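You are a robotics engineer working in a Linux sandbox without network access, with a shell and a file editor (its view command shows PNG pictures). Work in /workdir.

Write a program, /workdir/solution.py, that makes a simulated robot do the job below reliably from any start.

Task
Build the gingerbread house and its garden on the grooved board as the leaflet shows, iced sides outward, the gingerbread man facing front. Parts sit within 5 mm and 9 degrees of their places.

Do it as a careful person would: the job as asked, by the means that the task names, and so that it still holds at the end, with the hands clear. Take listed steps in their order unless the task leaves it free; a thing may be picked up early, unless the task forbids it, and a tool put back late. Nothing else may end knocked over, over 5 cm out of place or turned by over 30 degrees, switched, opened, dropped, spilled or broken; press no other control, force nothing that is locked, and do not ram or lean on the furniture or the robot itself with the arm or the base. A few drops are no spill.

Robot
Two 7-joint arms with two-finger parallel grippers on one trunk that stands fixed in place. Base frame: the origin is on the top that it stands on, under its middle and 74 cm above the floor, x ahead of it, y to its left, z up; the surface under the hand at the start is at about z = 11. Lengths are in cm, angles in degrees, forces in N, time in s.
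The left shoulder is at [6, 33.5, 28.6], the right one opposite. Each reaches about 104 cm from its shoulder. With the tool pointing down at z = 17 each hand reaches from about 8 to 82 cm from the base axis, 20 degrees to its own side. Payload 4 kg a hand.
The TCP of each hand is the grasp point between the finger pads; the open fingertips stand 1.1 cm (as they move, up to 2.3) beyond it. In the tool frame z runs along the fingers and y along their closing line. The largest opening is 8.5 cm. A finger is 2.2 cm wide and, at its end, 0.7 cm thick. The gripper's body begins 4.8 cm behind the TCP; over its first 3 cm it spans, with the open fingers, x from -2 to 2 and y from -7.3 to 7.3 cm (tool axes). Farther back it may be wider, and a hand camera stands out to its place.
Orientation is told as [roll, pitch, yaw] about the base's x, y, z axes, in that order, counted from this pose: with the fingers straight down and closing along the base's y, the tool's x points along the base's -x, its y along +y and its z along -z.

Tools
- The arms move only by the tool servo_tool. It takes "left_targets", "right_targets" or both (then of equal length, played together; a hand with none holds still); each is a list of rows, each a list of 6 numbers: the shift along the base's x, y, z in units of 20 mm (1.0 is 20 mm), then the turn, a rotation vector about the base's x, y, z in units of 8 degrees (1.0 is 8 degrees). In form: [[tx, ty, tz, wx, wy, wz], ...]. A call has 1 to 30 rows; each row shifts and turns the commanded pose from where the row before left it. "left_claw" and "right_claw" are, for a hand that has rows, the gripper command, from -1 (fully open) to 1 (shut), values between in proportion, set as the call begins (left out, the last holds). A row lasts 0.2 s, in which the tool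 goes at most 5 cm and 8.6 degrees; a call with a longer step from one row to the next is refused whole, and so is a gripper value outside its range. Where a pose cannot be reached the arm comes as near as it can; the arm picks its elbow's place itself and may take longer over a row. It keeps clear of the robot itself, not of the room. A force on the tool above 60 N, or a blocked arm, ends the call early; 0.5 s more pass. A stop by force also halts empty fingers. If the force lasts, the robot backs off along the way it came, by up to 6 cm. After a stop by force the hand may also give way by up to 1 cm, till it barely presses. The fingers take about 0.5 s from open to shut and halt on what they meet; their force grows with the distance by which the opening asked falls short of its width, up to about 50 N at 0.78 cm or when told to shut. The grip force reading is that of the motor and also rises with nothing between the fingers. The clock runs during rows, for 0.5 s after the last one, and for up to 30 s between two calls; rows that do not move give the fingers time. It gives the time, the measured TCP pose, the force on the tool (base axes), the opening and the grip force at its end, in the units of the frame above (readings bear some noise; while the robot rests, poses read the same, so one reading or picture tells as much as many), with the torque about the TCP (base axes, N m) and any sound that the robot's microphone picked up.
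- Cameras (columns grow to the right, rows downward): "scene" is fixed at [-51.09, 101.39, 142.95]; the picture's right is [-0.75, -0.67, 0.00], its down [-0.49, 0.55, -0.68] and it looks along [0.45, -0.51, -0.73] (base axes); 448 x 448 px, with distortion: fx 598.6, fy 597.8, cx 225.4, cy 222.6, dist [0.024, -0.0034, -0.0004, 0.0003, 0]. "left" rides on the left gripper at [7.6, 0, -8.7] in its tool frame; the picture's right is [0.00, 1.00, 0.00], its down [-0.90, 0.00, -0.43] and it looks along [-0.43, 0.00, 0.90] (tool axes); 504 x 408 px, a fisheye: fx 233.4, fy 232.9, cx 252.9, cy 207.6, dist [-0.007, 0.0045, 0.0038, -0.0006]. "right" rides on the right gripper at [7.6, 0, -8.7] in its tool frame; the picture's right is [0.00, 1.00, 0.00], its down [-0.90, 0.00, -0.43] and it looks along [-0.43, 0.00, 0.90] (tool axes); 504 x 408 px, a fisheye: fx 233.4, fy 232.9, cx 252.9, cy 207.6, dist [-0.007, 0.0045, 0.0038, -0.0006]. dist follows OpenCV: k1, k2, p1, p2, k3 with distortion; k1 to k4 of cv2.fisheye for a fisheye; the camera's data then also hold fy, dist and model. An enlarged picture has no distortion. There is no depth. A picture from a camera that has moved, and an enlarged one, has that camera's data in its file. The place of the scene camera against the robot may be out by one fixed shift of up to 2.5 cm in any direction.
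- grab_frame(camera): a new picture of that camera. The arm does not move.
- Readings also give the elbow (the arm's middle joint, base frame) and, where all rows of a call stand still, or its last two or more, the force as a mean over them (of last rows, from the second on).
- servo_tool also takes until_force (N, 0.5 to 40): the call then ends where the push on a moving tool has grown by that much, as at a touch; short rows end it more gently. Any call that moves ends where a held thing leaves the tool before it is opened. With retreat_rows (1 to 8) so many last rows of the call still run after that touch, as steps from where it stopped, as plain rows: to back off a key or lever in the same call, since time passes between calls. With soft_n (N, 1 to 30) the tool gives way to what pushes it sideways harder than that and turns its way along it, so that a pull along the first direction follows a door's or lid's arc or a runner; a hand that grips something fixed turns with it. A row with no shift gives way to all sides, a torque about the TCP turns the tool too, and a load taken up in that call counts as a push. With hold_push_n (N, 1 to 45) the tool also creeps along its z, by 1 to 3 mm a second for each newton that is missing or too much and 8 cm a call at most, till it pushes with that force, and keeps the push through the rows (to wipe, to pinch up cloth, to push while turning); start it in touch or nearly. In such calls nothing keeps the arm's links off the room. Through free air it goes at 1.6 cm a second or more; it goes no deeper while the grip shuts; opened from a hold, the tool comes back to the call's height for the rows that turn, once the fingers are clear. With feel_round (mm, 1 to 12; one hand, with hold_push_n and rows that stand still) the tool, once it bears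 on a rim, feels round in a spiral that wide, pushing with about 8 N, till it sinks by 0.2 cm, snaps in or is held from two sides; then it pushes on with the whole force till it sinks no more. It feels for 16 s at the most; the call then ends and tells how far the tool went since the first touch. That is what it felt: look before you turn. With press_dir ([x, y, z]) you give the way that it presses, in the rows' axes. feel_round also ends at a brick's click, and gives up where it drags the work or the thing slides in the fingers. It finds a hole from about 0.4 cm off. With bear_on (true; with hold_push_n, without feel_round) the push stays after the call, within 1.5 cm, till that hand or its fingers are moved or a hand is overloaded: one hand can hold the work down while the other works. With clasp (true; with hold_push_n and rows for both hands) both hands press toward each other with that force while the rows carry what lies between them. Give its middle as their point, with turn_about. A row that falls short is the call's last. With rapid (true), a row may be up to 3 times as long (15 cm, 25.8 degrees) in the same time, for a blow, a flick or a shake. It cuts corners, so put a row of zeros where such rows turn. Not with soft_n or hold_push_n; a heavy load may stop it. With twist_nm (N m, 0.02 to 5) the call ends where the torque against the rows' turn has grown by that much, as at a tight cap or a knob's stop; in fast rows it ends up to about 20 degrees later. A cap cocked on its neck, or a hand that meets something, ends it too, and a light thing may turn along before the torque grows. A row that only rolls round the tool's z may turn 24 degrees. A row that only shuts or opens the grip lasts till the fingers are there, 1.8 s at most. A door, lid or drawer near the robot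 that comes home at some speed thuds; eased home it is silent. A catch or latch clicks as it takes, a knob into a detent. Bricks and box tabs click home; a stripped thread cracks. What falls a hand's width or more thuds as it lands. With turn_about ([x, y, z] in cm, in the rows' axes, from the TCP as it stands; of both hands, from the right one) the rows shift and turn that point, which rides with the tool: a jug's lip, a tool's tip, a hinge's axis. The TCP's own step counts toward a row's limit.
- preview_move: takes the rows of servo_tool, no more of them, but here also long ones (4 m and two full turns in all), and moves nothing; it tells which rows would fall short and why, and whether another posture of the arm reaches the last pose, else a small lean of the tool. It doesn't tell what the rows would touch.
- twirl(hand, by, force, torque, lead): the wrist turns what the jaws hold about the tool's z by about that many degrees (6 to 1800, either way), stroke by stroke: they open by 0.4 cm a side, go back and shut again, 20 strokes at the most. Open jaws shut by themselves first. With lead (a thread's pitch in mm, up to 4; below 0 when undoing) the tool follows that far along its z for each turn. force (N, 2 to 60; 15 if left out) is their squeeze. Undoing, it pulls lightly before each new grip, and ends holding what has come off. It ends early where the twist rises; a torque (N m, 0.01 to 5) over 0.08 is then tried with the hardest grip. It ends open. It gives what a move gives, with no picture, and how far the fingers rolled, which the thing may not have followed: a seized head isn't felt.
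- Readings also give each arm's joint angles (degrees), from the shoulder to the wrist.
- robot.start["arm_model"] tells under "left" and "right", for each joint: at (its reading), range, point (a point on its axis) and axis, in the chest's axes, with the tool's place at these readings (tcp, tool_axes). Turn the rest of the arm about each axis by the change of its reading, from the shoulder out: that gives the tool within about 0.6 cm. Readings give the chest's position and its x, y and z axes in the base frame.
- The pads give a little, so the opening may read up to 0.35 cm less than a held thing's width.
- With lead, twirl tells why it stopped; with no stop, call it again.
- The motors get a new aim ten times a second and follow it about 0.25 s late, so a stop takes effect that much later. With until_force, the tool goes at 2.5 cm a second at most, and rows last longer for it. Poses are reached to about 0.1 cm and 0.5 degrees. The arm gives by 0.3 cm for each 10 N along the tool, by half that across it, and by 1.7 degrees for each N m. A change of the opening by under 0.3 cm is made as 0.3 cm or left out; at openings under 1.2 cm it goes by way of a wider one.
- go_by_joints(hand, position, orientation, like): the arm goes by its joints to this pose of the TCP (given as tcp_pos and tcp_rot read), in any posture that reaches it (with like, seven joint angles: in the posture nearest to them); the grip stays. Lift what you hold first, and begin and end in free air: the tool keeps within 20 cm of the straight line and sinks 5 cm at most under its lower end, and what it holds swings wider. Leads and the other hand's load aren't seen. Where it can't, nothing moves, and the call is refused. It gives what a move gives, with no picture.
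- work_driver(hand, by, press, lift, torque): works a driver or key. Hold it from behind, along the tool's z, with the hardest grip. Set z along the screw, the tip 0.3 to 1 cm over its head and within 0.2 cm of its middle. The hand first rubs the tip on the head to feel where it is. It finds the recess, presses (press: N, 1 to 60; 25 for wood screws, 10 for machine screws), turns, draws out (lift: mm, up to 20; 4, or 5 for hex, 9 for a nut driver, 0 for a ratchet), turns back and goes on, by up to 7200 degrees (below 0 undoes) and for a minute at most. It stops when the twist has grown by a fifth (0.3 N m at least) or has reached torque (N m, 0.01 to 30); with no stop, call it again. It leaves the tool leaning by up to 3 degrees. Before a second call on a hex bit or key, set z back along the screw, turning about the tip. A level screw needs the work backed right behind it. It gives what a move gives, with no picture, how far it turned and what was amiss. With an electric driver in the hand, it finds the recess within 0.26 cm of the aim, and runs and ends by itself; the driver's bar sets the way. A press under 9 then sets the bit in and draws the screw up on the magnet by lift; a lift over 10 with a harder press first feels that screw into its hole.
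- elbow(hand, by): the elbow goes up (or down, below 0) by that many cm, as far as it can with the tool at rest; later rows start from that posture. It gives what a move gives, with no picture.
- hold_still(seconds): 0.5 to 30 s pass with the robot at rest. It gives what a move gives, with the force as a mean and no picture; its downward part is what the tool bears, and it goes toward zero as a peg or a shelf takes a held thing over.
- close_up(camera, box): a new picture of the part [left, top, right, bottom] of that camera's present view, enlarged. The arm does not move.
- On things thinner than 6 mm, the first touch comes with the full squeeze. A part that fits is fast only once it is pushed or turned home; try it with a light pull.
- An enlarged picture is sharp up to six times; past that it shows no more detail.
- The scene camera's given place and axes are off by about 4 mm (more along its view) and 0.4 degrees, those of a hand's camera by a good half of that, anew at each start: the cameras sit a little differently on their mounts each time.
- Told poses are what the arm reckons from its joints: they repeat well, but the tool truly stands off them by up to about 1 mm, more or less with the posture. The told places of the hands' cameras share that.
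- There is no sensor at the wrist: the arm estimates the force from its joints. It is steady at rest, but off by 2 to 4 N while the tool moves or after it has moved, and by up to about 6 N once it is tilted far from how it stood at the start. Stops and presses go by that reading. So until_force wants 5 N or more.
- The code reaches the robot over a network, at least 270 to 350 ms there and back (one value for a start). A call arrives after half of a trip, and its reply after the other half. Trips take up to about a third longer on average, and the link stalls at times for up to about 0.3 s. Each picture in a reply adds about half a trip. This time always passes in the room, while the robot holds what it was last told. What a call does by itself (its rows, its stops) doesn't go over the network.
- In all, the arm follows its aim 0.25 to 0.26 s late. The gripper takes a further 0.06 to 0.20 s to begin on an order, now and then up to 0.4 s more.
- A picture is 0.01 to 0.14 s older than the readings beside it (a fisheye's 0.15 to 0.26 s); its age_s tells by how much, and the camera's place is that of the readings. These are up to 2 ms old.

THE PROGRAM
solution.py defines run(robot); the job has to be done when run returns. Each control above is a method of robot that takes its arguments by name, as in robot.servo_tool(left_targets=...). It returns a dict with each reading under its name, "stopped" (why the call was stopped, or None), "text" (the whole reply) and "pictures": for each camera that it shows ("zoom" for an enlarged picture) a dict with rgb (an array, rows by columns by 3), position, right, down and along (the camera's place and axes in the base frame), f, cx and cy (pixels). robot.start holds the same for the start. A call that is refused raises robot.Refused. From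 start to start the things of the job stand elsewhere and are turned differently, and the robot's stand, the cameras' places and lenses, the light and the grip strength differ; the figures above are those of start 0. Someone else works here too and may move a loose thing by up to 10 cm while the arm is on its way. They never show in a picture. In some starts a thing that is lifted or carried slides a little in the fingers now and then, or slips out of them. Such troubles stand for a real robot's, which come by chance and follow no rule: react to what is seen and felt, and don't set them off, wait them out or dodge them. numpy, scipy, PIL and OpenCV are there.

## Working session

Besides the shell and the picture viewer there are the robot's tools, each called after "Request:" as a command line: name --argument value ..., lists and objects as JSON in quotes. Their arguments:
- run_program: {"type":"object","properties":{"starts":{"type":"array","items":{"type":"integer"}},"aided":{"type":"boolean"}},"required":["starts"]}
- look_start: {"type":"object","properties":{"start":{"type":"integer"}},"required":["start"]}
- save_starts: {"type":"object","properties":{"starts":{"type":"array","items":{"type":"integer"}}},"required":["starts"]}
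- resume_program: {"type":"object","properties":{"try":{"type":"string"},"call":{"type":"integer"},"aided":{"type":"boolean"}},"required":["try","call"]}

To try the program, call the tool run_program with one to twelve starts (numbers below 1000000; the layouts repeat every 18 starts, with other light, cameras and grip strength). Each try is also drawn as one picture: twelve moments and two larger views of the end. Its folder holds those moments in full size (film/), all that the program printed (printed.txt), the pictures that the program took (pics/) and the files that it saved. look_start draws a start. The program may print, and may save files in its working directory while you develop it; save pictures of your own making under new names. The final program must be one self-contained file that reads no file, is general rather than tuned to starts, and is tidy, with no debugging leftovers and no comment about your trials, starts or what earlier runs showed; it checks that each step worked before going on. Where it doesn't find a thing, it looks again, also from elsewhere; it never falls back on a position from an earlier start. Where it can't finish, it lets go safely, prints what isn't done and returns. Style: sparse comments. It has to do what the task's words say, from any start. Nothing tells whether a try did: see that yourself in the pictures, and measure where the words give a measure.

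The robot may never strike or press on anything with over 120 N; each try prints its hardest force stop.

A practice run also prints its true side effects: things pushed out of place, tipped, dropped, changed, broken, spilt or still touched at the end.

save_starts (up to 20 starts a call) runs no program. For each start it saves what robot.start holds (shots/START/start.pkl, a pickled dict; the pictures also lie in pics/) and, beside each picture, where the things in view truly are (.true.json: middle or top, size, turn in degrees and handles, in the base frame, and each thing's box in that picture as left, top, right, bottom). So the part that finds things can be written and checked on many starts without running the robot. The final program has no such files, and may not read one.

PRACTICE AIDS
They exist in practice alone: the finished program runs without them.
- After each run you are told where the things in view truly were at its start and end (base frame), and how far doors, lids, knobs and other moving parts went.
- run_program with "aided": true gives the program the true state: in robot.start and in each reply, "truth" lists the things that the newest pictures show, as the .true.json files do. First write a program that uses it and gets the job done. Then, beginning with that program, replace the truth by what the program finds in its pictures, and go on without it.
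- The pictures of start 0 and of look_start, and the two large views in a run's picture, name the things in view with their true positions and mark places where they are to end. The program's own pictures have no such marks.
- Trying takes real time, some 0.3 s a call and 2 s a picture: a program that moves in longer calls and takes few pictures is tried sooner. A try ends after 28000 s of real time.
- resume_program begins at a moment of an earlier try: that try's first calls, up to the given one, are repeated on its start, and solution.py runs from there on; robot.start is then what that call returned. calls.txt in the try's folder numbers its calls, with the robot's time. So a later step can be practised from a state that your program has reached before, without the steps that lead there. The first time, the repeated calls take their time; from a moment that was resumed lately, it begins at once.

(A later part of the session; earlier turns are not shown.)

```bash
cd /workdir; cat src/m4_scene.py; sed -n 1,230p src/m5_plan.py
```

```text
# ---------------------------------------------------------------- scene

ON_BOTH_RACKS = [("wall", 3.2, -5.0), ("lower tree", -4.6, -10.0), ("upper tree", 4.6, -10.0), ("fence", 4.0, -15.0)]
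ON_RACK = {"left": [("doorway gable", 0.0, 0.0), ("door", -6.8, -5.0)] + ON_BOTH_RACKS,
           "right": [("plain gable", 0.0, 0.0), ("man", -6.2, -5.0)] + ON_BOTH_RACKS}
LOOSE = {"roof": 2, "chimney": 1, "post": 2}
LEAST_CONTRAST = {"roof": 0.14, "chimney": 0.2, "post": 0.14}
LEAST_SHARE = {"roof": 0.7, "chimney": 0.65, "post": 0.3}
CAUGHT = {"fence": 9.5, "plain gable": 6.5, "doorway gable": 6.5}  # the tilt with one end on the rim
STANDING = [1.0, 1.0, 0.03, 0.1, 0.1, 4.0]


class Part:
    """home is the table, a hand's name for the rack on that side, or the board; place is set once it is built in."""

    def __init__(self, kind, pose, home="table"):
        self.kind, self.shape, self.pose, self.home = kind, SHAPES[kind], pose, home
        self.place = self.seen = None


class Scene:
    """What stands where on the table."""

    def __init__(self, arms):
        self.robot = [(MAST, np.eye(4))] + [(COLUMN, shift(*arm.points[0, :2])) for arm in arms.values()]
        self.board, self.leaflet, self.racks, self.parts = None, None, {}, []

    def part_solids(self, *without):
        return [(part.shape, part.pose) for part in self.parts if part not in without]

    def solids(self, *without):
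        middle = shift(*self.table().reshape(2, 2).mean(1))
        fixed = [(BOARD, self.board), (LEAFLET, self.leaflet), (SURROUNDINGS, middle)]
        return self.robot + fixed + [(RACK, pose) for pose in self.racks.values()] + self.part_solids(*without)

    def table(self):
        x, y = np.mean([pose[:2, 3] for pose in self.racks.values()], axis=0)
        return np.array([x - 49.0, x + 31.0, y - 61.7, y + 61.7])

    def waiting(self, kind):
        return [part for part in self.parts if part.kind == kind and part.place is None]

    def missing(self, kind):
        return LOOSE.get(kind, 0) - sum(part.kind == kind for part in self.parts)

    def find_fixtures(self, views):
        """Finds the board and the racks roughly; tells whether they were all seen."""
        (contrast, board), = search(BOARD, views, (10, 55, -30, 35), np.arange(-116.0, -63.0, 2.0))
        self.board = level(fit(BOARD, board, views, STANDING, [0.8, 0.5, 0.3]).pose)
        contrasts = [contrast]
        for hand in HANDS:
            x, y = self.board[:2, 3] + [10.0, SIDE[hand] * 30.0]
            (contrast, self.racks[hand]), = search(
                TOPS["rack"], views, (x - 12, x + 12, y - 10, y + 10), np.arange(-96.0, -83.0, 3.0))
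            contrasts.append(contrast)
        return min(contrasts) > 0.1

    def measure_fixtures(self, views):
        self.parts = [Part(kind, self.racks[hand] @ shift(-SIDE[hand] * outward, back, 0.4), hand)
                      for hand in HANDS for kind, outward, back in ON_RACK[hand]]
        for hand in HANDS:
            self.measure_rack(hand, views, STANDING, [1.0, 0.6, 0.4, 0.3])
        x0, x1, y0, y1 = self.table()
        for view in views:
            view.hide([(BOARD, self.board), *((RACK, pose) for pose in self.racks.values()), *self.part_solids()])
        region = (x1 - 30, x1 - 12, (y0 + y1) / 2 - 12, (y0 + y1) / 2 + 12)
        (_, self.leaflet), = search(TOPS["leaflet"], views, region, np.arange(-105.0, -74.0, 1.0))

    def measure_rack(self, hand, views, doubt, reaches):
        seen = fit(RACK, self.racks[hand], [view.hide(self.part_solids()) for view in views], doubt, reaches)
        if seen.found > 30 and seen.share > 0.5:
            change = level(seen.pose) @ inverse(self.racks[hand])
            self.racks[hand] = level(seen.pose)
            for part in self.parts:
                if part.home == hand:
                    part.pose = change @ part.pose

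    def find_loose(self, kind, views, region, count):
        """Adds up to so many parts of that kind that stand in the region."""
        top, shape = TOPS[kind], TOPS[kind] if kind == "chimney" else SHAPES[kind]
        alike = [solid for solid in self.solids() if kind != "post" or solid[0] not in (BOARD, RACK, MAST)]
        for view in views:
            view.hide(alike, 1)
        yaws = np.arange(0.0, 180.0, {"roof": 6.0, "chimney": 15.0, "post": 180.0}[kind])
        found = []
        for contrast, pose in search(top, views, region, yaws, count + 3):
            if contrast > LEAST_CONTRAST[kind] and len(found) < count:
                seen = fit(shape, pose, views, STANDING, [0.7, 0.4, 0.25])
                if seen.found >= 12 and seen.share > LEAST_SHARE[kind]:
                    found.append(Part(kind, level(seen.pose)))
        self.parts += found
        return found

    def find_on_board(self, part, views):
        """The fit of a part that has been let go on the board, where its foot is hidden and one end may have caught."""
        shape, hiding = (TOPS[part.kind], []) if part.kind == "chimney" else (part.shape, self.part_solids(part))
        views = [view.hide(hiding, part=part) for view in views]
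        floor = TOP + 0.2 - part.pose[2, 3] if part.pose[2, 3] < TOP else -1.0
        starts = [part.pose] + [part.pose @ shift(-0.3 * way, 0.0, 0.6) @ turn("y", way * CAUGHT[part.kind])
                                for way in (-1, 1) if part.kind in CAUGHT and part.place]
        plain, *tilted = (fit(shape, start, views, [0.3, 0.3, 0.3, 3.0, 3.0, 3.0], [0.8, 0.5, 0.3, 0.15],
                              shift(*part.shape.middle), floor=floor) for start in starts)
        better = [each for each in tilted if each.found > plain.found + 5 and each.share > plain.share + 0.05]
        return max(better, key=lambda each: each.found, default=plain)

    def find_again(self, part, view, near):
        """Measures a part's pose anew from above it or from near by; tells whether it may still be there."""
        if part.home == "table":
            self.parts.remove(part)
            found = self.find_loose(part.kind, [view], np.repeat(part.pose[:2, 3], 2) + [-12, 12, -12, 12], 1)
            self.parts = [each for each in self.parts if each not in found] + [part]
            if found:
                part.pose = min((found[0].pose @ turn("z", yaw) for yaw in (0, 180)),
                                key=lambda pose: part.shape.miss(pose, part.pose))
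                return True
        if part.home in HANDS and not near:
            self.measure_rack(part.home, [view], [0.3, 0.3, 0.03, 0.1, 0.1, 1.0], [0.5, 0.3, 0.2])
            return True
        view.hide(self.part_solids(part), part=part)
        seen = self.find_on_board(part, [view]) if part.home == "board" else fit(
            part.shape, part.pose, [view], [0.15, 0.2, 0.03, 0.3, 0.1, 0.4], [0.45, 0.3, 0.15],
            floor=1.4 if part.home in HANDS else -1.0)
        report("sighted", part, view, seen)
        if seen.share > 0.4:
            part.pose = seen.pose
        return seen.share > 0.3 or seen.expected < 15 or part.kind not in LOOSE


# ---------------------------------------------------------------- planning

Grasp = namedtuple("Grasp", "pose width ask wide play cost")
Place = namedtuple("Place", "poses hovers probes lowering asides", defaults=[()])
Route = namedtuple("Route", "poses over trail")
Plan = namedtuple("Plan", "hand part grasp place target")

FACE_GRIPS = {
    "wall": [(0.0, 6.4, 0.0), (0.0, 7.0, 0.4), (1.0, 7.0, 1.0), (1.8, 7.0, 1.8), (3.0, 6.4, 4.0)],
    "plain gable": [(0.0, 10.7, 0.0)],
    "doorway gable": [(0.0, 10.7, 0.0)],
    "door": [(0.0, 4.0, 0.0), (0.0, 4.5, 0.3), (0.4, 4.6, 0.8)],
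    "lower tree": [(0.0, 6.6, 0.0), (0.0, 7.1, 0.3)],
    "upper tree": [(0.0, 8.15, 0.0)],
    "fence": [(0.0, 3.1, 0.0), (0.0, 3.5, 0.3), (1.44, 3.4, 1.0), (2.6, 3.4, 2.0)],
}
ROUGH = 20.0
RIM = TOP - SEAT
ASIDES = [[(0.0, 0.0), (0.0, 0.0), (0.0, 0.16), (0.0, -0.16)],
          [(0.0, 0.0), (0.18, 0.0), (-0.18, 0.0), (0.0, 0.3), (0.0, -0.3)],
          [(0.18, 0.16), (-0.18, -0.16), (0.18, -0.16), (-0.18, 0.16)]]


@cache
def grasps(kind):
    """Ways to hold a part: the tool's pose in the part's frame, the openings, and how the part can shift.

    The openings asked for squeeze with about 4 N. A ROUGH grasp only serves to set a part aside.
    """
    found = []

    def add(x, z, beyond, yaws, leans, width, ask, tilts, cost=0.0):
        play = np.array([0.4, 0.08, 0.4, tilts[0], 4.0, tilts[1]])
        for yaw, lean in itertools.product(yaws, sorted({sign * lean for lean in leans for sign in (-1, 1)})):
            pose = hand_at((x, 0.0, z), yaw, lean) @ shift(z=beyond + drawn_back(width) - TIP)
            found.append(Grasp(pose, width, ask, min(width + 1.3, WIDEST), play, cost + (lean / 22) ** 2))

    for offset, z, cost in FACE_GRIPS.get(kind, []):
        for x in sorted({-offset, offset}):
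            add(x, z, 1.35, (0, 180), (0, 8, 15, 22, 30, 37, 45), THICK, 0.62, (0.15, 0.15), cost)
    if kind == "fence":
        add(0.0, 2.9, 0.7, (90, 270), (0, 15, 30, 37, 45), 7.2, 7.12, (0.5, 1.0), ROUGH)
    elif kind == "man":
        add(0.0, 6.1, 0.6, (90, 270), (0, 15, 30), 2.0, 1.935, (1.5, 0.5))
    elif kind == "post":
        add(0.0, 5.1, 0.85, range(0, 360, 30), (0, 15, 30, 40), 1.68, 1.525, (3.0, 3.0))
    elif kind == "chimney":
        add(0.0, 3.9, 1.1, (0, 180), (0, 15, 30, 45), 2.8, 2.675, (1.5, 0.5))
        add(0.0, 3.9, 1.1, (90, 270), (0, 15, 30, 45), 4.0, 3.91, (1.5, 0.5), 0.5)
        add(0.0, 3.6, 0.3, (0, 180), (34, 38, 45, 55), 2.8, 2.675, (1.5, 0.5), ROUGH)
        add(0.0, 3.6, 0.3, (90, 270), (34, 38, 45, 55), 4.0, 3.91, (1.5, 0.5), ROUGH)
    elif kind == "roof":
        for lean, beyond in ((0, 0.58), (12, 0.45), (20, 0.33), (27, 0.24)):
            for yaw in range(0, 360, 15):
                add(0.0, 1.55, beyond, [yaw], [lean], 2.12, 2.015, (1.0, 1.5), abs(np.cos(np.radians(yaw))))
    return found


def groove(u, v, yaws, ahead=0.0):
    """A place that a part is lowered into from a hover. Offsets from it are poses in the board's axes.

    The first probe ends in free air and the others past a rim that could stop the part. The asides are tried in
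    groups; between two groups the part is measured anew.
    """
    hover, *probes, seated = (shift(0.0, -ahead, RIM + z) for z in (0.65, 0.25, -0.35, -0.6, -0.85, -1.1))
    return Place([shift(u, v, SEAT) @ turn("z", yaw) for yaw in yaws], [hover], probes, [seated], ASIDES)


def from_ahead(place):
    """The part comes down ahead of those behind it, so that it does not land on them, and then moves up to them."""
    return place._replace(hovers=groove(0.0, 0.0, [], 0.35).hovers + place.hovers)


def corner_first(place, side, tilt, slide, past):
    """A long foot tips over a rim unfelt, so one corner goes in first and is kept against the groove's end.

    A rim turns such a part in the fingers, so it is measured anew after each miss.
    """
    steps = [(0.35, 0.55, tilt), (0.35, -0.12, tilt), (-slide, -0.12, tilt), (-2 * slide, -0.5, -past),
             (-2 * slide, -0.85, -past), (0.0, -1.05, 0.0)]
    return place._replace(probes=[shift(side * u, 0.0, RIM + z) @ turn("y", -side * angle) for u, z, angle in steps],
                          asides=[[(0.0, y)] for y in (0.0, 0.0, 0.13, -0.13)])


def crossing(side):
    poses = [shift(side * 10.6, -4.8, SEAT + 1.3) @ turn("z", yaw) for yaw in (-90, 90)]
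    return Place(poses, [shift(z=7.0)], [shift(z=z) for z in (3.9, 3.15, 2.6, 2.2)], [shift(z=0.15)], ASIDES)


def slope(side):
    pose = shift(side * 3.49, 4.5, SEAT + 9.62) @ turn("y", side * 39.85)
    up, out = -side * pose[:3, 0], pose[:3, 2]
    return Place([pose, pose @ turn("z", 180)], [shift(*0.5 * up + 1.2 * out)], [],
                 [shift(*0.45 * up + 0.05 * out), shift(*0.05 * up)])


PLACES = {
    "plain gable": [corner_first(groove(0.0, 10.14, [180]), 1, 3.3, 0.25, 2.6)],
    "wall": [from_ahead(groove(side * 5.15, 4.5, [side * 90], -0.18)) for side in (-1, 1)],
    "doorway gable": [corner_first(from_ahead(groove(0.0, -1.14, [0])), 1, 3.3, 0.25, 2.6)],
    "door": [groove(-2.2, -3.39, [-90, 90])],
    "roof": [slope(-1), slope(1)],
    "chimney": [Place([shift(0.0, 7.5, SEAT + 12.0) @ turn("z", yaw) for yaw in (0, 180)],
                      [shift(z=1.05)], [], [shift(z=0.1)])],
    "lower tree": [groove(side * 10.6, -4.8, [0, 180]) for side in (-1, 1)],
    "upper tree": [crossing(-1), crossing(1)],
    "man": [groove(4.2, -6.0, [0])],
    "fence": [corner_first(groove(side * 8.5, -10.8, [0, 180]), side, 5.0, 0.15, 4.5) for side in (-1, 1)],
    "post": [groove(side * 2.7, -10.8, range(0, 360, 30)) for side in (-1, 1)],
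}
IN_RACK = groove(0.0, 0.0, [])
ON_TABLE = Place([], [shift(z=1.0)], [], [shift(z=0.05)])
ELBOW_ROOM = Shape([rod(10.0, 0.0, 5.0)])


def ready(hand):
    return hand_at((42.0, SIDE[hand] * 19.0, 38.0), 180)


def backed(tool):
    return tool @ shift(z=-4.5)


def raised(tool):
    return shift(z=2.5) @ tool


def let_go(grasp):
    return round(min(grasp.width + 0.9, WIDEST), 1)


def hand_with(opening, part=None, held=None):
    """The solids of a hand and of the part that it holds, in the tool frame."""
    return [(gripper(opening), np.eye(4))] + ([(part.shape, held)] if part else [])


def room(keys, bodies, solids, enough=0.1):
    """The least clearance of the bodies on their way through the keys; less than enough ends the check."""
    least = 2.0
    for tool, (shape, pose) in itertools.product(keys[:1] + (paced(keys, 0.3) if keys[1:] else []), bodies):
        least = min(least, carry(tool @ pose, shape.corners)[:, 2].min(), clearance(shape, tool @ pose, solids))
        if least < enough:
            break
    return least


def after(joints, trip):
    return joints | {hand: route.trail[-1] for move in trip for hand, route in move.items()}


class Planner:
    """Chooses hand, grasp and place for a part, and finds clear routes for the hands.

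    spare widens all margins while a plan is chosen, so that it still holds when things turn out a little otherwise.
    """

    def __init__(self, arms, scene):
        self.arms, self.scene = arms, scene
        self.failures, self.spare = Counter(), 0.0

    # ---- poses

    def station(self):
        """Where a held part is shown to the other hand's camera."""
        return carry(self.scene.board, (0.0, -6.5, 22.5))

    def shown(self, part, held):
        tool = hand_at((0.0, 0.0, 0.0), 180)
        return shift(*(self.station() - carry(tool @ held, part.shape.middle))) @ tool

    def overhead(self, behind=0.0):
        return hand_at(carry(self.scene.board, (0.0, behind - 3.0, 25.0)), 180)

    def lookouts(self, hand):
        """Poses from which the hand's camera overlooks its side of the table."""
        side, rack = SIDE[hand], self.scene.racks[hand][:3, 3]
        return [hand_at(rack + [-7.0, side * 2.0, 32.0], side * 90), hand_at(rack + [-7.0, 0.0, 30.0], side * 270, 12),
                ready(hand), hand_at((40.0, side * 40.0, 32.0), 180 + side * 30, 15),
                hand_at((28.0, side * 12.0, 32.0), side * 40, 15)]

    def rests(self, hand):
        """Where the free hand can watch from, best first, and then where it only keeps out of the way."""
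        station, side, poses = self.station(), SIDE[hand], []
        best = np.degrees(np.arccos(np.clip((28.0 - station[0]) / 29.0, 0.0, 0.5)))
        for bearing, distance, height in ((best, 29, 13.5), (best, 38, 18), (40, 34, 24), (best + 20, 36, 20)):
            tool = hand_at((0.0, 0.0, 0.0), side * bearing + 180, 35 - (height - 13.5))
            eye = station + carry(turn("z", side * bearing), (distance, 0.0, height))
            poses.append(shift(*(eye - (tool @ MOUNT)[:3, 3])) @ tool)
        for bearing, distance in ((15, 36), (45, 28), (75, 26), (110, 26)):
            place = carry(shift(*self.arms[hand].shoulder) @ turn("z", side * bearing), (distance, 0.0, 14.0))
            poses.append(hand_at(place, side * bearing + 180))
        return [tool for tool in poses
                if self.strain(hand, tool) < np.inf and room([tool], hand_with(WIDEST), self.scene.solids()) > 1.5]

    def hover(self, plan, offset, held):
        """The tool's pose that holds the part at an offset from its place."""
        anchor = frame(self.scene.board[:3, :3], plan.target[:3, 3])
        return anchor @ offset @ inverse(anchor) @ plan.target @ inverse(held)

    def way_down(self, plan, held):
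        place = plan.place
        keys = [self.hover(plan, offset, held) for offset in place.hovers + place.probes[:-1] + place.lowering]
        return [raised(keys[0]), *keys]

    # ---- routes

    def apart(self, trails):
        """Whether the arms keep clear of each other as they run through their postures together."""
        for step in range(max(map(len, trails.values()))):
            left, right = (self.arms[hand].balls(trails[hand][:step + 1][-1]) for hand in HANDS)
            gaps = np.linalg.norm(left[:, None] - right, axis=2) - BALL_RADII - BALL_RADII[:, None]
            if gaps.min() < 0.5 + self.spare:
                return False
        return True

    def links_clear(self, hand, trail):
        """Whether the arm stays over the table and off the mast."""
        y0, y1 = self.scene.table()[2:]
        x, y, _ = np.concatenate([self.arms[hand].balls(joints)[4:] for joints in trail[::2]]).T
        return min(y.min() - y0 - 3.0, y1 + 11.0 - y.max(), np.hypot(x, y).min() - 8.0) > self.spare

    def follow(self, hand, joints, poses):
        return self.arms[hand].follow(joints, poses, 1.0 + 2.5 * self.spare)

    def strain(self, hand, tool):
        """A cost for the posture that reaches a pose; infinite if none does."""
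        arm = self.arms[hand]
        joints = arm.posture(tool)
```

```bash
cd /workdir; sed -n 230,410p src/m5_plan.py
```

```text
        joints = arm.posture(tool)
        slack = arm.slack(joints)
        if slack < 1.0 + 2.0 * self.spare or abs(joints[0]) > 135.0:
            return np.inf
        return max(0.0, 15.0 - slack) / 8 + max(0.0, 60.0 - joints[3]) / 15 + (abs(joints[6]) + abs(joints[4])) / 200

    def escapes(self, hand, tool, bodies, solids, ceiling):
        """Poses above the ceiling that lie in a clear straight line from the tool's."""
        rise = ceiling - min(carry(tool @ pose, shape.corners)[:, 2].min() for shape, pose in bodies)
        if rise <= 0.0:
            return [tool]
        margin = min(0.5 + 0.3 * self.spare, room([tool], bodies, solids, -np.inf) - 0.2 + 0.1 * self.spare)
        ways = [(0.0, 0.0), *[tool[:2, 2] / tool[2, 2]] * int(-0.99 < tool[2, 2] < -0.4),
                *circle(0.6, corners=8), *circle(1.3, corners=8)]
        ends = (shift(x * rise, y * rise, rise) @ tool for x, y in ways)
        return list(itertools.islice((end for end in ends if self.strain(hand, end) < np.inf
                                      and room([tool, end], bodies, solids, margin) >= margin), 4))

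    def route(self, hand, joints, lead, goals, bodies, without=None):
        """A way through the lead poses, over the top of things and down through the goals, or None.

        Route.over counts the poses before the way down. The part given as without isn't in the way.
        """
        arm, solids = self.arms[hand], self.scene.solids(without)
        lead = [arm.forward(joints)[0], *lead]
        if len(lead + goals) == 2 and close(lead[0], goals[0], 1.0):
            return Route([], 0, [joints])
        opening, closing = (paced(keys, 0.35) if keys[1:] else [] for keys in (lead, goals))
        tops = [carry(part.pose, part.shape.corners)[:, 2].max() for part in self.scene.parts if part.place]
        for ceiling in (max([13.0, *tops]) + 2.0, 22.0, 29.0):
            firsts, lasts = (self.escapes(hand, tool, bodies, solids, ceiling) for tool in (lead[-1], goals[0]))
            for first in firsts * bool(lasts):
                rise = self.follow(hand, joints, opening + paced([lead[-1], first]))
                for last in lasts * bool(rise):
                    sweep = arm.sweep(rise[-1], last)
                    poses = opening + paced([lead[-1], first, *sweep])
                    descent = paced([last, goals[0]], 0.8) * (last is not goals[0]) + closing
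                    trail = self.follow(hand, joints, poses + descent)
                    if trail and self.links_clear(hand, trail) and all(
                            room([tool], bodies, solids) > 0.45 + 0.25 * self.spare for tool in paced([first, *sweep])):
                        return Route(poses + descent, len(poses), trail)
        return None

    def trip(self, joints, hand, route, onward=()):
        """Moves that take a hand along its route, and the other one clear of the postures that follow; or None.

        A move holds the routes that the hands run together.
        """
        other, ahead = OTHER[hand], [route.trail[-1], *onward]
        for rest in self.rests(other):
            way = self.apart({hand: ahead, other: [self.arms[other].posture(rest)]}) and self.route(
                other, joints[other], [], [rest], hand_with(WIDEST))
            if way and self.apart({hand: ahead, other: way.trail[-1:]}):
                own, others = {hand: route}, {other: way}
                for trip in ([own | others], [others, own], [own, others]):
                    if all(self.apart({each: move[each].trail if each in move else [after(joints, trip[:index])[each]]
                                       for each in HANDS}) for index, move in enumerate(trip)):
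                        return trip
        return None

    def stuck(self, hand, joints):
        return not any(self.route(hand, joints[hand], [], [rest], hand_with(WIDEST)) for rest in self.rests(hand)[::-1])

    def going(self, hand, joints, goal, bodies, without):
        route = self.route(hand, joints[hand], [], [goal], bodies, without)
        return route and self.trip(joints, hand, route)

    def fetching(self, plan, joints):
        """The trip to above the part, and the postures at the station with it (or just above its home); or None."""
        hand, part, grasp = plan[:3]
        tool, held = part.pose @ grasp.pose, inverse(grasp.pose)
        there = self.route(hand, joints[hand], [], [backed(tool), tool], hand_with(grasp.wide), part)
        goal = self.shown(part, held) if plan.place.poses else raised(tool)
        back = there and self.route(hand, there.trail[-1], [raised(tool)][:len(plan.place.poses)], [goal],
                                    hand_with(grasp.width, part, held), part)
        above = back and Route(there.poses[:there.over], there.over, there.trail[:there.over + 1])
        trip = above and self.trip(joints, hand, above, there.trail[there.over:] + back.trail)
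        return trip and (trip, after(joints, trip) | {hand: back.trail[-1]})

    def bringing(self, plan, joints, held):
        """The trip that brings the held part to the first hover over its place, or None."""
        hand, part, grasp = plan[:3]
        keys = self.way_down(plan, held)
        route = self.route(hand, joints[hand], [], keys[:2], hand_with(grasp.width, part, held), part)
        onward = route and self.follow(hand, route.trail[-1], paced([*keys[1:], backed(keys[-1])]))
        return onward and self.trip(joints, hand, route, onward)

    # ---- choosing

    def vacancies(self, kind):
        return [place for place in PLACES[kind] if all(part.place is not place for part in self.scene.parts)]

    def destinations(self, hand, part):
        """The part's free places on the board, as (cost, place, pose)."""
        return [((part.kind != "post") * 0.3 * rank, place, self.scene.board @ pose)
                for place in self.vacancies(part.kind) for rank, pose in enumerate(place.poses)]

    def asides(self, hand, part):
        """Places from which the part would be easier to take: its rack's far groove, or open spots on the table."""
        scene, solids = self.scene, self.scene.solids(part)
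        if part.home in HANDS:
            target = scene.racks[part.home] @ shift(z=0.4)
            free = clearance(part.shape, target, scene.part_solids()) > 1.0
            return [(0.0, IN_RACK, target)] * int(free)
        x0, x1, y0, y1 = scene.table() + [8, -8, 8, -8]
        spots = sorted((abs(np.hypot(*(self.arms[hand].shoulder[:2] - (x, y))) - 42.0) / 5, x, y)
                       for x in np.arange(max(x0, 10.0), x1, 4.0) for y in np.arange(y0, y1, 4.0))
        spots = itertools.islice((spot for spot in spots if clearance(ELBOW_ROOM, shift(*spot[1:]), solids) > 0), 4)
        return [(cost, ON_TABLE, shift(x, y) @ turn("z", heading(part.pose) + yaw))
                for cost, x, y in spots for yaw in range(0, 360, 45)] * (part.kind in LOOSE)

    def options(self, kind, destinations):
        """Plans for a part of that kind that the arms reach, with their costs."""
        for hand, part in itertools.product(HANDS, self.scene.waiting(kind)):
            def cost(pose, grasp):
                across = SIDE[hand] * carry(inverse(self.scene.board), pose[:3, 3])[0]
                return np.clip(across / 5, 0.0, 3.0) + self.strain(hand, pose @ grasp.pose)

            ends = destinations(hand, part)
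            for grasp in grasps(kind):
                first = grasp.cost + cost(part.pose, grasp) + 3.0 * self.failures[hand, id(part), id(grasp)]
                for extra, place, target in ends * int(first < np.inf):
                    total = first + extra + cost(target, grasp)
                    if total < np.inf and not (place.poses and grasp.cost >= ROUGH):
                        yield total, Plan(hand, part, grasp, place, target)

    def pick_room(self, plan):
        tool, solids = plan.part.pose @ plan.grasp.pose, self.scene.solids(plan.part)
        return min(room([tool, backed(tool)], hand_with(plan.grasp.wide), solids),
                   room([tool, raised(tool)], hand_with(plan.grasp.width), solids))

    def put_room(self, plan):
        keys, solids = self.way_down(plan, inverse(plan.grasp.pose)), self.scene.solids(plan.part)
        return min(room([keys[-1], backed(keys[-1])], hand_with(let_go(plan.grasp)), solids),
                   room(keys[::-1], hand_with(plan.grasp.width), solids))

    def in_sight(self, plan):
        """Whether the hand's camera has a free view of the part at its place."""
        eye = (plan.target @ plan.grasp.pose @ MOUNT)[:3, 3]
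        ray = np.linspace(eye, carry(plan.target, plan.part.shape.middle), 50)[:-8]
        return all(shape.gap(carry(inverse(pose), ray)) > 0.0 for shape, pose in self.scene.part_solids(plan.part))

    def choose(self, options, joints):
        """The easiest plan with room to spare, else with less, and its first trip; None if there is none."""
        options, known = sorted(options, key=lambda option: option[0]), {}

        def once(key, work, *arguments):
            if (work, key) not in known:
                known[work, key] = work(*arguments)
            return known[work, key]

        for margin, surcharge in ((0.5, 2.5), (0.3, 5.0), (0.12, 9.0), (0.12, np.inf)):
            for cost, plan in options:
                pick = plan.hand, id(plan.part), id(plan.grasp)
                put = *pick, id(plan.target)
                if cost > options[0][0] + surcharge:
                    break
                if surcharge < np.inf and not once(put, self.in_sight, plan):
                    continue
                if once(pick, self.pick_room, plan) >= margin and once(put, self.put_room, plan) >= margin:
                    fetch = once(pick, self.fetching, plan, joints)
                    if fetch and once(put, self.bringing, plan, fetch[1], inverse(plan.grasp.pose)):
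                        return plan, fetch[0]
        return None

    def plan(self, kind, joints, destinations, spare=1.0):
        self.spare = spare
        chosen = not any(self.stuck(hand, joints) for hand in HANDS) and self.choose(
            self.options(kind, destinations), joints)
        self.spare = 0.0
        return chosen

    def warily(self, work, *arguments):
        """The work's result with wide margins, or else with narrow ones."""
        self.spare = 1.0
        result = work(*arguments)
        self.spare = 0.0
        return result or work(*arguments)
```

```bash
cd /workdir; cat src/m6_job.py
```

```text
# ---------------------------------------------------------------- the job

RESTS_ON = {"roof": ("plain gable", "doorway gable", "wall"), "chimney": ("roof",), "upper tree": ("lower tree",)}


def report(*words):
    pass


class Builder:
    """plan is that of the part in the fingers, if there is one, and held is that part's pose in the tool frame."""

    def __init__(self, robot):
        self.rig = Rig(robot)
        self.scene = Scene(self.rig.arms)
        self.planner = Planner(self.rig.arms, self.scene)
        self.errors = {}
        self.plan = self.held = self.origin = self.tries = None

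    # ---- moving

    def move(self, hand, keys, pace, opening=None, **options):
        rig = self.rig
        rig.move({hand: paced([rig.aims[hand], *keys], pace)}, {} if opening is None else {hand: opening}, **options)
        self.check(hand, keys[-1])

    def check(self, hand, goal):
        if self.rig.stopped or not self.rig.at(hand, goal):
            raise Trouble(self.rig.stopped or "the hand fell short")

    def travel(self, trip, openings=None):
        if not trip:
            raise Trouble("there is no clear way")
        for move in trip:
            paths = {hand: route.poses for hand, route in move.items() if route.poses}
            if paths:
                self.rig.move(paths, {hand: gap for hand, gap in (openings or {}).items() if hand in paths}, rest=1)
            for hand, path in paths.items():
                self.check(hand, path[-1])

    def go(self, hand, goal):
        """Takes a hand to the goal, with the part that it holds or else open."""
        planner, plan = self.planner, self.plan
        bodies = hand_with(plan.grasp.width, plan.part, self.held) if plan else hand_with(WIDEST)
        self.travel(planner.warily(planner.going, hand, self.rig.joints, goal, bodies, plan and plan.part),
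                    {each: WIDEST for each in HANDS if not (plan and each == hand)})

    def get_ready(self):
        """Brings both hands in over the table, from wherever they start."""
        rig, paths = self.rig, {}
        for hand, arm in rig.arms.items():
            joints, keys = rig.joints[hand].copy(), [rig.tools[hand]]
            x, y = keys[0][:2, 3] - arm.shoulder[:2]
            outward = SIDE[hand] * np.degrees(np.arctan2(y, x))
            if outward > 25.0:
                for index, by in [(1, -np.clip(joints[1], -10.0, 10.0))] * 4 + [(0, outward - 15.0)] * 4:
                    joints[index] += by / 4
                    keys.append(arm.forward(joints)[0])
            paths[hand] = paced(keys + [lifted(keys[-1], 38.0)], 0.6)
        rig.move(paths)
        for hand in sorted(HANDS, key=lambda each: SIDE[each] * rig.tools[each][1, 3]):
            rig.jump(hand, ready(hand))

    def regroup(self, hands):
        """Raises empty hands and unwinds their arms."""
        rig, planner = self.rig, self.planner
        for hand in sorted(hands, key=lambda each: SIDE[each] * rig.tools[each][1, 3]):
            bodies = hand_with(round(float(rig.opening[hand]), 1))
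            ends = planner.escapes(hand, rig.tools[hand], bodies, self.scene.solids(), 30.0)
            if not ends:
                raise Trouble("a hand is hemmed in")
            if not rig.at(hand, ends[0]):
                rig.move({hand: paced([rig.aims[hand], ends[0]], 0.6)})
            if rig.tools[hand][2, 3] < 25.0:
                raise Trouble("a hand is hemmed in")
            rig.jump(hand, ready(hand))

    # ---- looking

    def survey(self):
        rig, scene = self.rig, self.scene
        views = {hand: [rig.look(hand)] for hand in HANDS}
        if not scene.find_fixtures([views[hand][0] for hand in HANDS]):
            rig.move({hand: paced([rig.aims[hand], shift(-4.0, 0.0, 8.0) @ rig.aims[hand]]) for hand in HANDS}, rest=1)
            views = {hand: [*views[hand], rig.look(hand)] for hand in HANDS}
            if not scene.find_fixtures(views["left"] + views["right"]):
                raise Trouble("the board and the racks are not in view")
        for index in range(2):
            rig.move({hand: paced([rig.aims[hand], *arm.sweep(rig.joints[hand], self.planner.lookouts(hand)[index])])
                      for hand, arm in rig.arms.items()}, rest=1)
            for hand in HANDS:
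                views[hand].append(rig.look(hand))
        rig.mounts, scene.board = calibrate(views, scene.board)
        for hand in HANDS:
            for view in views[hand]:
                view.pose = view.tool @ rig.mounts[hand]
        views = views["left"] + views["right"]
        scene.measure_fixtures(views)
        for kind, count in LOOSE.items():
            scene.find_loose(kind, views, scene.table() + [1, -1, 1, -1], count)
        for kind in LOOSE:
            self.look_for(kind)

    def look_for(self, kind):
        """Searches the table from one lookout after another for the missing parts of that kind."""
        scene, views = self.scene, []
        lookouts = zip(*([(hand, tool) for tool in self.planner.lookouts(hand)] for hand in HANDS))
        for hand, tool in itertools.chain(*lookouts):
            if scene.missing(kind) <= 0:
                return
            with suppress(Trouble):
                self.go(hand, tool)
            views += [self.rig.look(each) for each in HANDS]
            scene.find_loose(kind, views, scene.table() + [1, -1, 1, -1], scene.missing(kind))
            report("look_for", kind, scene.missing(kind))

    def register(self, hand, view):
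        """Measures the error of the hand's told pose against the board."""
        view.hide(self.scene.robot + self.scene.part_solids())
        seen = fit(BOARD, self.scene.board, [view], [0.15, 0.15, 0.15, 0.25, 0.25, 0.25], [0.5, 0.3, 0.15])
        error = self.scene.board @ inverse(seen.pose) if seen.found > 25 and seen.share > 0.5 else np.eye(4)
        self.errors[hand] = (view.tool, error)
        report("register", hand, view, seen)

    def watch(self, hand, part):
        """Both cameras' views of a part by a hand, and that hand's true pose."""
        rig, scene, other = self.rig, self.scene, OTHER[hand]
        own = rig.look(hand)
        if self.plan:
            part.pose = own.tool @ self.held
        self.register(hand, own)
        if other not in self.errors or not rig.at(other, self.errors[other][0]):
            self.register(other, rig.look(other, carry(scene.board, BOARD.corners)))
        margin = np.concatenate([1.2 * np.eye(3), -1.2 * np.eye(3)])
        side = rig.look(other, (carry(part.pose, part.shape.corners)[:, None] + margin).reshape(-1, 3))
        for each, view in ((hand, own), (other, side)):
            view.pose = self.errors[each][1] @ view.pose
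            view.hide(scene.part_solids(part), part=part)
        return [own, side], self.errors[hand][1] @ own.tool

    def overlook(self, hand, behind):
        """Both cameras' views of all that is on the board, with this hand above it."""
        self.go(hand, self.planner.overhead(behind))
        points = carry(self.scene.board, [*BOARD.corners, (0.0, 7.5, 18.0)])
        views = [self.rig.look(each, points) for each in HANDS]
        for each, view in zip(HANDS, views):
            self.register(each, view)
            view.pose = self.errors[each][1] @ view.pose
        return views

    # ---- picking

    def choose(self, kind):
        """A plan for a part of that kind: to build it in, or else to set it where it is easier to take."""
        planner = self.planner
        if not self.scene.waiting(kind):
            self.look_for(kind)
        if not self.scene.waiting(kind):
            raise Impasse("it is nowhere to be seen")
        chosen = planner.plan(kind, self.rig.joints, planner.destinations)
        if not chosen:
            self.regroup(HANDS)
            chosen = next(filter(None, (planner.plan(kind, self.rig.joints, ends, spare) for spare in (1.0, 0.0)
                                        for ends in (planner.destinations, planner.asides))), None)
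        if not chosen:
            raise Impasse("there is no way to reach it")
        return chosen

    def fetch(self, plan, trip):
        rig, scene = self.rig, self.scene
        hand, part, grasp = plan[:3]
        planned = part.pose
        report("plan", plan)
        self.travel(trip, {hand: 0.0, OTHER[hand]: WIDEST})
        if rig.opening[hand] > 0.3:
            rig.move({}, {hand: 0.0}, rest=1)
        scene.find_again(part, rig.look(hand), near=False)
        report("again", part, planned)
        if part.shape.miss(part.pose, planned) > 1.0:
            raise Trouble("it has been moved")
        self.move(hand, [backed(part.pose @ grasp.pose)], 0.8, grasp.wide, rest=1)
        before = part.pose
        if not scene.find_again(part, rig.look(hand), near=True):
            scene.parts.remove(part)
            raise Trouble("it is gone")
        report("near", part, before)
        if part.shape.miss(part.pose, planned) > 1.2:
            raise Trouble("it has been moved")
        tool = part.pose @ grasp.pose
        try:
            self.move(hand, [backed(tool), tool], 0.3)
            self.grip(hand, grasp)
        except Trouble:
            self.withdraw(hand, grasp.wide)
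            raise
        if plan.place is IN_RACK:
            plan = plan._replace(target=plan.target @ inverse(planned) @ part.pose)
        self.plan, self.held, self.origin, self.tries = plan, inverse(grasp.pose), part.pose, itertools.count()
        self.move(hand, [raised(tool)], 0.25)

    def grip(self, hand, grasp):
        """Closes the fingers just enough to hold a biscuit without crushing it."""
        rig = self.rig
        for less in (0.0, 0.02, 0.09):
            rig.move({}, {hand: grasp.ask - less}, rest=2)
            report("grip", hand, grasp)
            if rig.stopped or rig.opening[hand] > grasp.width + 0.15:
                rig.move({hand: []}, rest=3)
                report("grip", hand, grasp)
            if rig.squeeze[hand] > 1.5:
                return
            rig.move({}, {hand: grasp.wide}, rest=1)
        raise Trouble("there is nothing between the fingers")

    def withdraw(self, hand, opening):
        rig = self.rig
        rig.move({}, {hand: opening}, rest=2)
        rig.move({hand: paced([rig.aims[hand], backed(rig.aims[hand])], 0.3)})

    def show(self):
        """Brings the part before the other hand's camera and measures how it lies in the fingers."""
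        hand, part, grasp = self.plan[:3]
        self.go(hand, self.planner.shown(part, self.held))
        views, tool = self.watch(hand, part)
        prior, fits = tool @ inverse(grasp.pose), []
        for swing, first in ((0, 3), (0, 0), (-12, 0), (12, 0), (-25, 0), (25, 0)):
            fits.append(fit(part.shape, tool @ turn("y", swing) @ self.held, views, grasp.play * [1, 1, 1, 1, 3, 1],
                            [0.9, 0.6, 0.35, 0.25, 0.17, 0.12][first:], grasp.pose, prior))
            seen = max(fits, key=lambda each: each.found)
            if not first and seen.share > 0.7:
                break
        report("inspect", self.plan, views, seen, prior)
        if seen.share < 0.35:
            raise Trouble("it is not seen in the fingers")
        self.held = inverse(tool) @ seen.pose

    # ---- placing

    def steer(self, offsets, pace, aside=(0.0, 0.0)):
        """Takes the part through offsets from its place, as far as the fingers have room."""
        hand, part, grasp, place, target = self.plan
        plan, keys = self.plan._replace(target=target @ shift(*aside)), []
        error = self.errors[hand][1] if place.poses else np.eye(4)
        bodies, solids = hand_with(let_go(grasp)), self.scene.solids(part)
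        for offset in offsets:
            tools = [shift(z=short) @ self.planner.hover(plan, offset, self.held) for short in np.arange(0.0, 0.9, 0.1)]
            keys.append(inverse(error) @ next((tool for tool in tools if room([tool], bodies, solids) > 0.1), tools[0]))
        self.rig.move({hand: paced([self.rig.aims[hand], *keys], pace)})
        report("steer", self.plan, keys[-1], self.held)
        self.check(hand, keys[-1])
        return self.rig.force[hand][2]

    def as_held(self, sighting, floor=-1.0, slides=(0.0,)):
        """The part's fit in a sighting, free to have shifted in the fingers."""
        (views, tool), (_, part, grasp, _, _) = sighting, self.plan
        return max((fit(part.shape, shift(z=slide) @ tool @ self.held, views, grasp.play, [0.6, 0.35, 0.2, 0.12],
                        grasp.pose, floor=floor) for slide in slides), key=lambda each: each.found)

    def take_aim(self):
        """Measures the hovering part against the board."""
        hand, part, grasp = self.plan[:3]
        views, tool = sighting = self.watch(hand, part)
        seen = fit(part.shape, tool @ self.held, views, np.minimum(grasp.play, [0.12, 0.08, 0.12, 0.5, 0.5, 0.5]),
                   [0.4, 0.25, 0.15, 0.1], frame(grasp.pose[:3, :3], part.shape.middle))
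        loose = self.as_held(sighting)
        report("hover", self.plan, views, seen, tool @ self.held, loose)
        better = 1.3 * seen.found + 8
        if 0.3 * seen.expected > better or (loose.found > better and part.shape.miss(loose.pose, seen.pose) > 0.45):
            raise Trouble("it has shifted in the fingers")
        self.held = inverse(tool) @ seen.pose

    def feel_in(self):
        """Lowers the part by steps; where a rim stops it, tries again a little aside. Gives that and the free force."""
        place = self.plan.place
        for aside in place.asides[next(self.tries) % len(place.asides)]:
            free = self.steer([place.hovers[-1], place.probes[0]], 0.15, aside)
            for offset in place.probes[1:]:
                force = self.steer([offset], 0.06, aside)
                report("felt", aside, force - free)
                if force > free + 2.3:
                    break
            else:
                return aside, free
            self.steer(place.hovers[-1:], 0.15, aside)
        raise Trouble("it does not go in")

    def make_up_slide(self, aside, free):
        """A rim may have pushed the part up in the fingers: looks how far, and lowers it by as much."""
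        hand, part, _, place, _ = self.plan
        views, tool = sighting = self.watch(hand, part)
        seen = self.as_held(sighting, 1.0, (0.0, 0.6))
        slide = (carry(seen.pose, part.shape.middle) - carry(tool @ self.held, part.shape.middle))[2]
        report("probe", self.plan, views, seen, tool @ self.held, slide, self.rig.force[hand][2] - free)
        if slide > 0.25:
            self.held = inverse(tool) @ shift(z=min(slide, 0.9) - 0.1) @ tool @ self.held
            if self.steer(place.probes[-1:], 0.06, aside) > free + 2.3:
                raise Trouble("it does not go in")

    def lower(self):
        place, aside = self.plan.place, (0.0, 0.0)
        for index, offset in enumerate(place.hovers * bool(place.poses)):
            if index:
                self.steer([offset], 0.1)
            self.take_aim()
        if place.probes:
            aside, free = self.feel_in()
            if place.poses:
                self.make_up_slide(aside, free)
        self.steer(place.lowering, 0.08, aside)

    def put(self):
        """Takes the held part to where its plan ends, and lets go."""
        rig, planner, plan = self.rig, self.planner, self.plan
        hand, part, grasp, place, target = plan
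        if place.poses:
            self.show()
        self.travel(planner.warily(planner.bringing, plan, rig.joints, self.held)
                    or planner.warily(planner.bringing, plan, rig.joints, inverse(grasp.pose)))
        try:
            self.lower()
        except Trouble:
            top = planner.way_down(plan, self.held)[0][2, 3]
            rig.move({hand: paced([rig.aims[hand], lifted(rig.aims[hand], top)], 0.2)})
            raise
        self.plan, part.pose = None, target
        self.withdraw(hand, let_go(grasp))
        if place.poses:
            part.home, part.place = "board", place
            if part.kind in CAUGHT or not self.sits(part, self.watch(hand, part)[0]):
                self.review([part], hand, 16.0 * ("gable" in part.kind))
        elif place is ON_TABLE:
            part.home = "table"

    def put_back(self):
        """Lets go of the held part where it came from, or else where it can stand."""
        plan, part = self.plan, self.plan.part
        ends = [(0.0, ON_TABLE if part.kind in LOOSE else IN_RACK, self.origin)] * (part.home != "board")
        for _, place, target in ends + self.planner.asides(plan.hand, part)[:8]:
            self.plan = plan._replace(place=place, target=target)
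            with suppress(Trouble):
                return self.put()
            if self.plan is None:
                return None
        self.plan = plan
        raise Trouble("there is nowhere to put it down")

    # ---- checking

    def sits(self, part, views):
        """Whether a part that was built in is still at its place, as far as the views can tell."""
        part.seen = self.scene.find_on_board(part, views)
        middle = shift(*part.shape.middle)
        report("released", part, views, part.seen, part.pose)
        return part.seen.expected < 20 or (
            part.seen.share > 0.3 and part.shape.miss(part.seen.pose, part.pose) < 0.9
            and close(part.pose @ middle, part.seen.pose @ middle, 0.5, 8.0))

    def review(self, parts, hand, behind=0.0):
        """Looks at the parts from above. One that is off its place waits there to be taken again."""
        views = self.overlook(hand, behind)
        for part in [part for part in parts if not self.sits(part, views)]:
            report("off", part.kind)
            if any(each.place and part.kind in RESTS_ON.get(each.kind, ()) for each in self.scene.parts):
                print(f"The {part.kind} may be off its place.")
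            elif part.seen.share > 0.3:
                part.pose, part.place = part.seen.pose, None
            else:
                self.scene.parts.remove(part)

    # ---- the whole

    def step(self, kind, setbacks):
        """Builds one part in, or sets it aside. One that keeps failing is put back, to be taken in another way."""
        if self.plan is None:
            plan, trip = self.choose(kind)
            self.planner.failures[plan.hand, id(plan.part), id(plan.grasp)] += setbacks > 1
            self.fetch(plan, trip)
        elif setbacks % 5 == 0:
            self.put_back()
            return
        else:
            self.rig.call("elbow", hand=self.plan.hand, by=30.0)
            if self.planner.stuck(OTHER[self.plan.hand], self.rig.joints):
                self.regroup([OTHER[self.plan.hand]])
        self.put()

    def complete(self, kind):
        setbacks = 0
        for _ in range(15):
            if not self.planner.vacancies(kind):
                return
            try:
                self.step(kind, setbacks)
            except Impasse as impasse:
                print(f"The {kind} has to wait: {impasse}.")
                return
            except Trouble as trouble:
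                report("trouble", trouble)
                setbacks += 1
                if self.plan and self.rig.squeeze[self.plan.hand] < 0.7:
                    self.plan.part.pose, self.plan = self.origin, None
        if self.plan:
            self.put_back()

    def build(self):
        """Goes through the leaflet's steps, and once more for what the review finds amiss."""
        for _ in range(2):
            for kind in PLACES:
                if not any(map(self.planner.vacancies, RESTS_ON.get(kind, ()))):
                    self.complete(kind)
            hand = min(HANDS, key=lambda each: np.linalg.norm(self.rig.tools[each] - self.planner.overhead()))
            self.review([part for part in self.scene.parts if part.place], hand)
            if not any(map(self.planner.vacancies, PLACES)):
                break


def run(robot):
    builder = Builder(robot)
    try:
        builder.get_ready()
        builder.survey()
        builder.build()
    except Trouble as trouble:
        print("Stopped:", trouble)
    if builder.scene.parts and builder.plan is None:
        with suppress(Trouble):
            builder.regroup(HANDS)
    undone = [kind for kind in PLACES for _ in builder.planner.vacancies(kind)]
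    print("Not in place: " + ", ".join(undone) if undone else "The house and its garden are built.")
```

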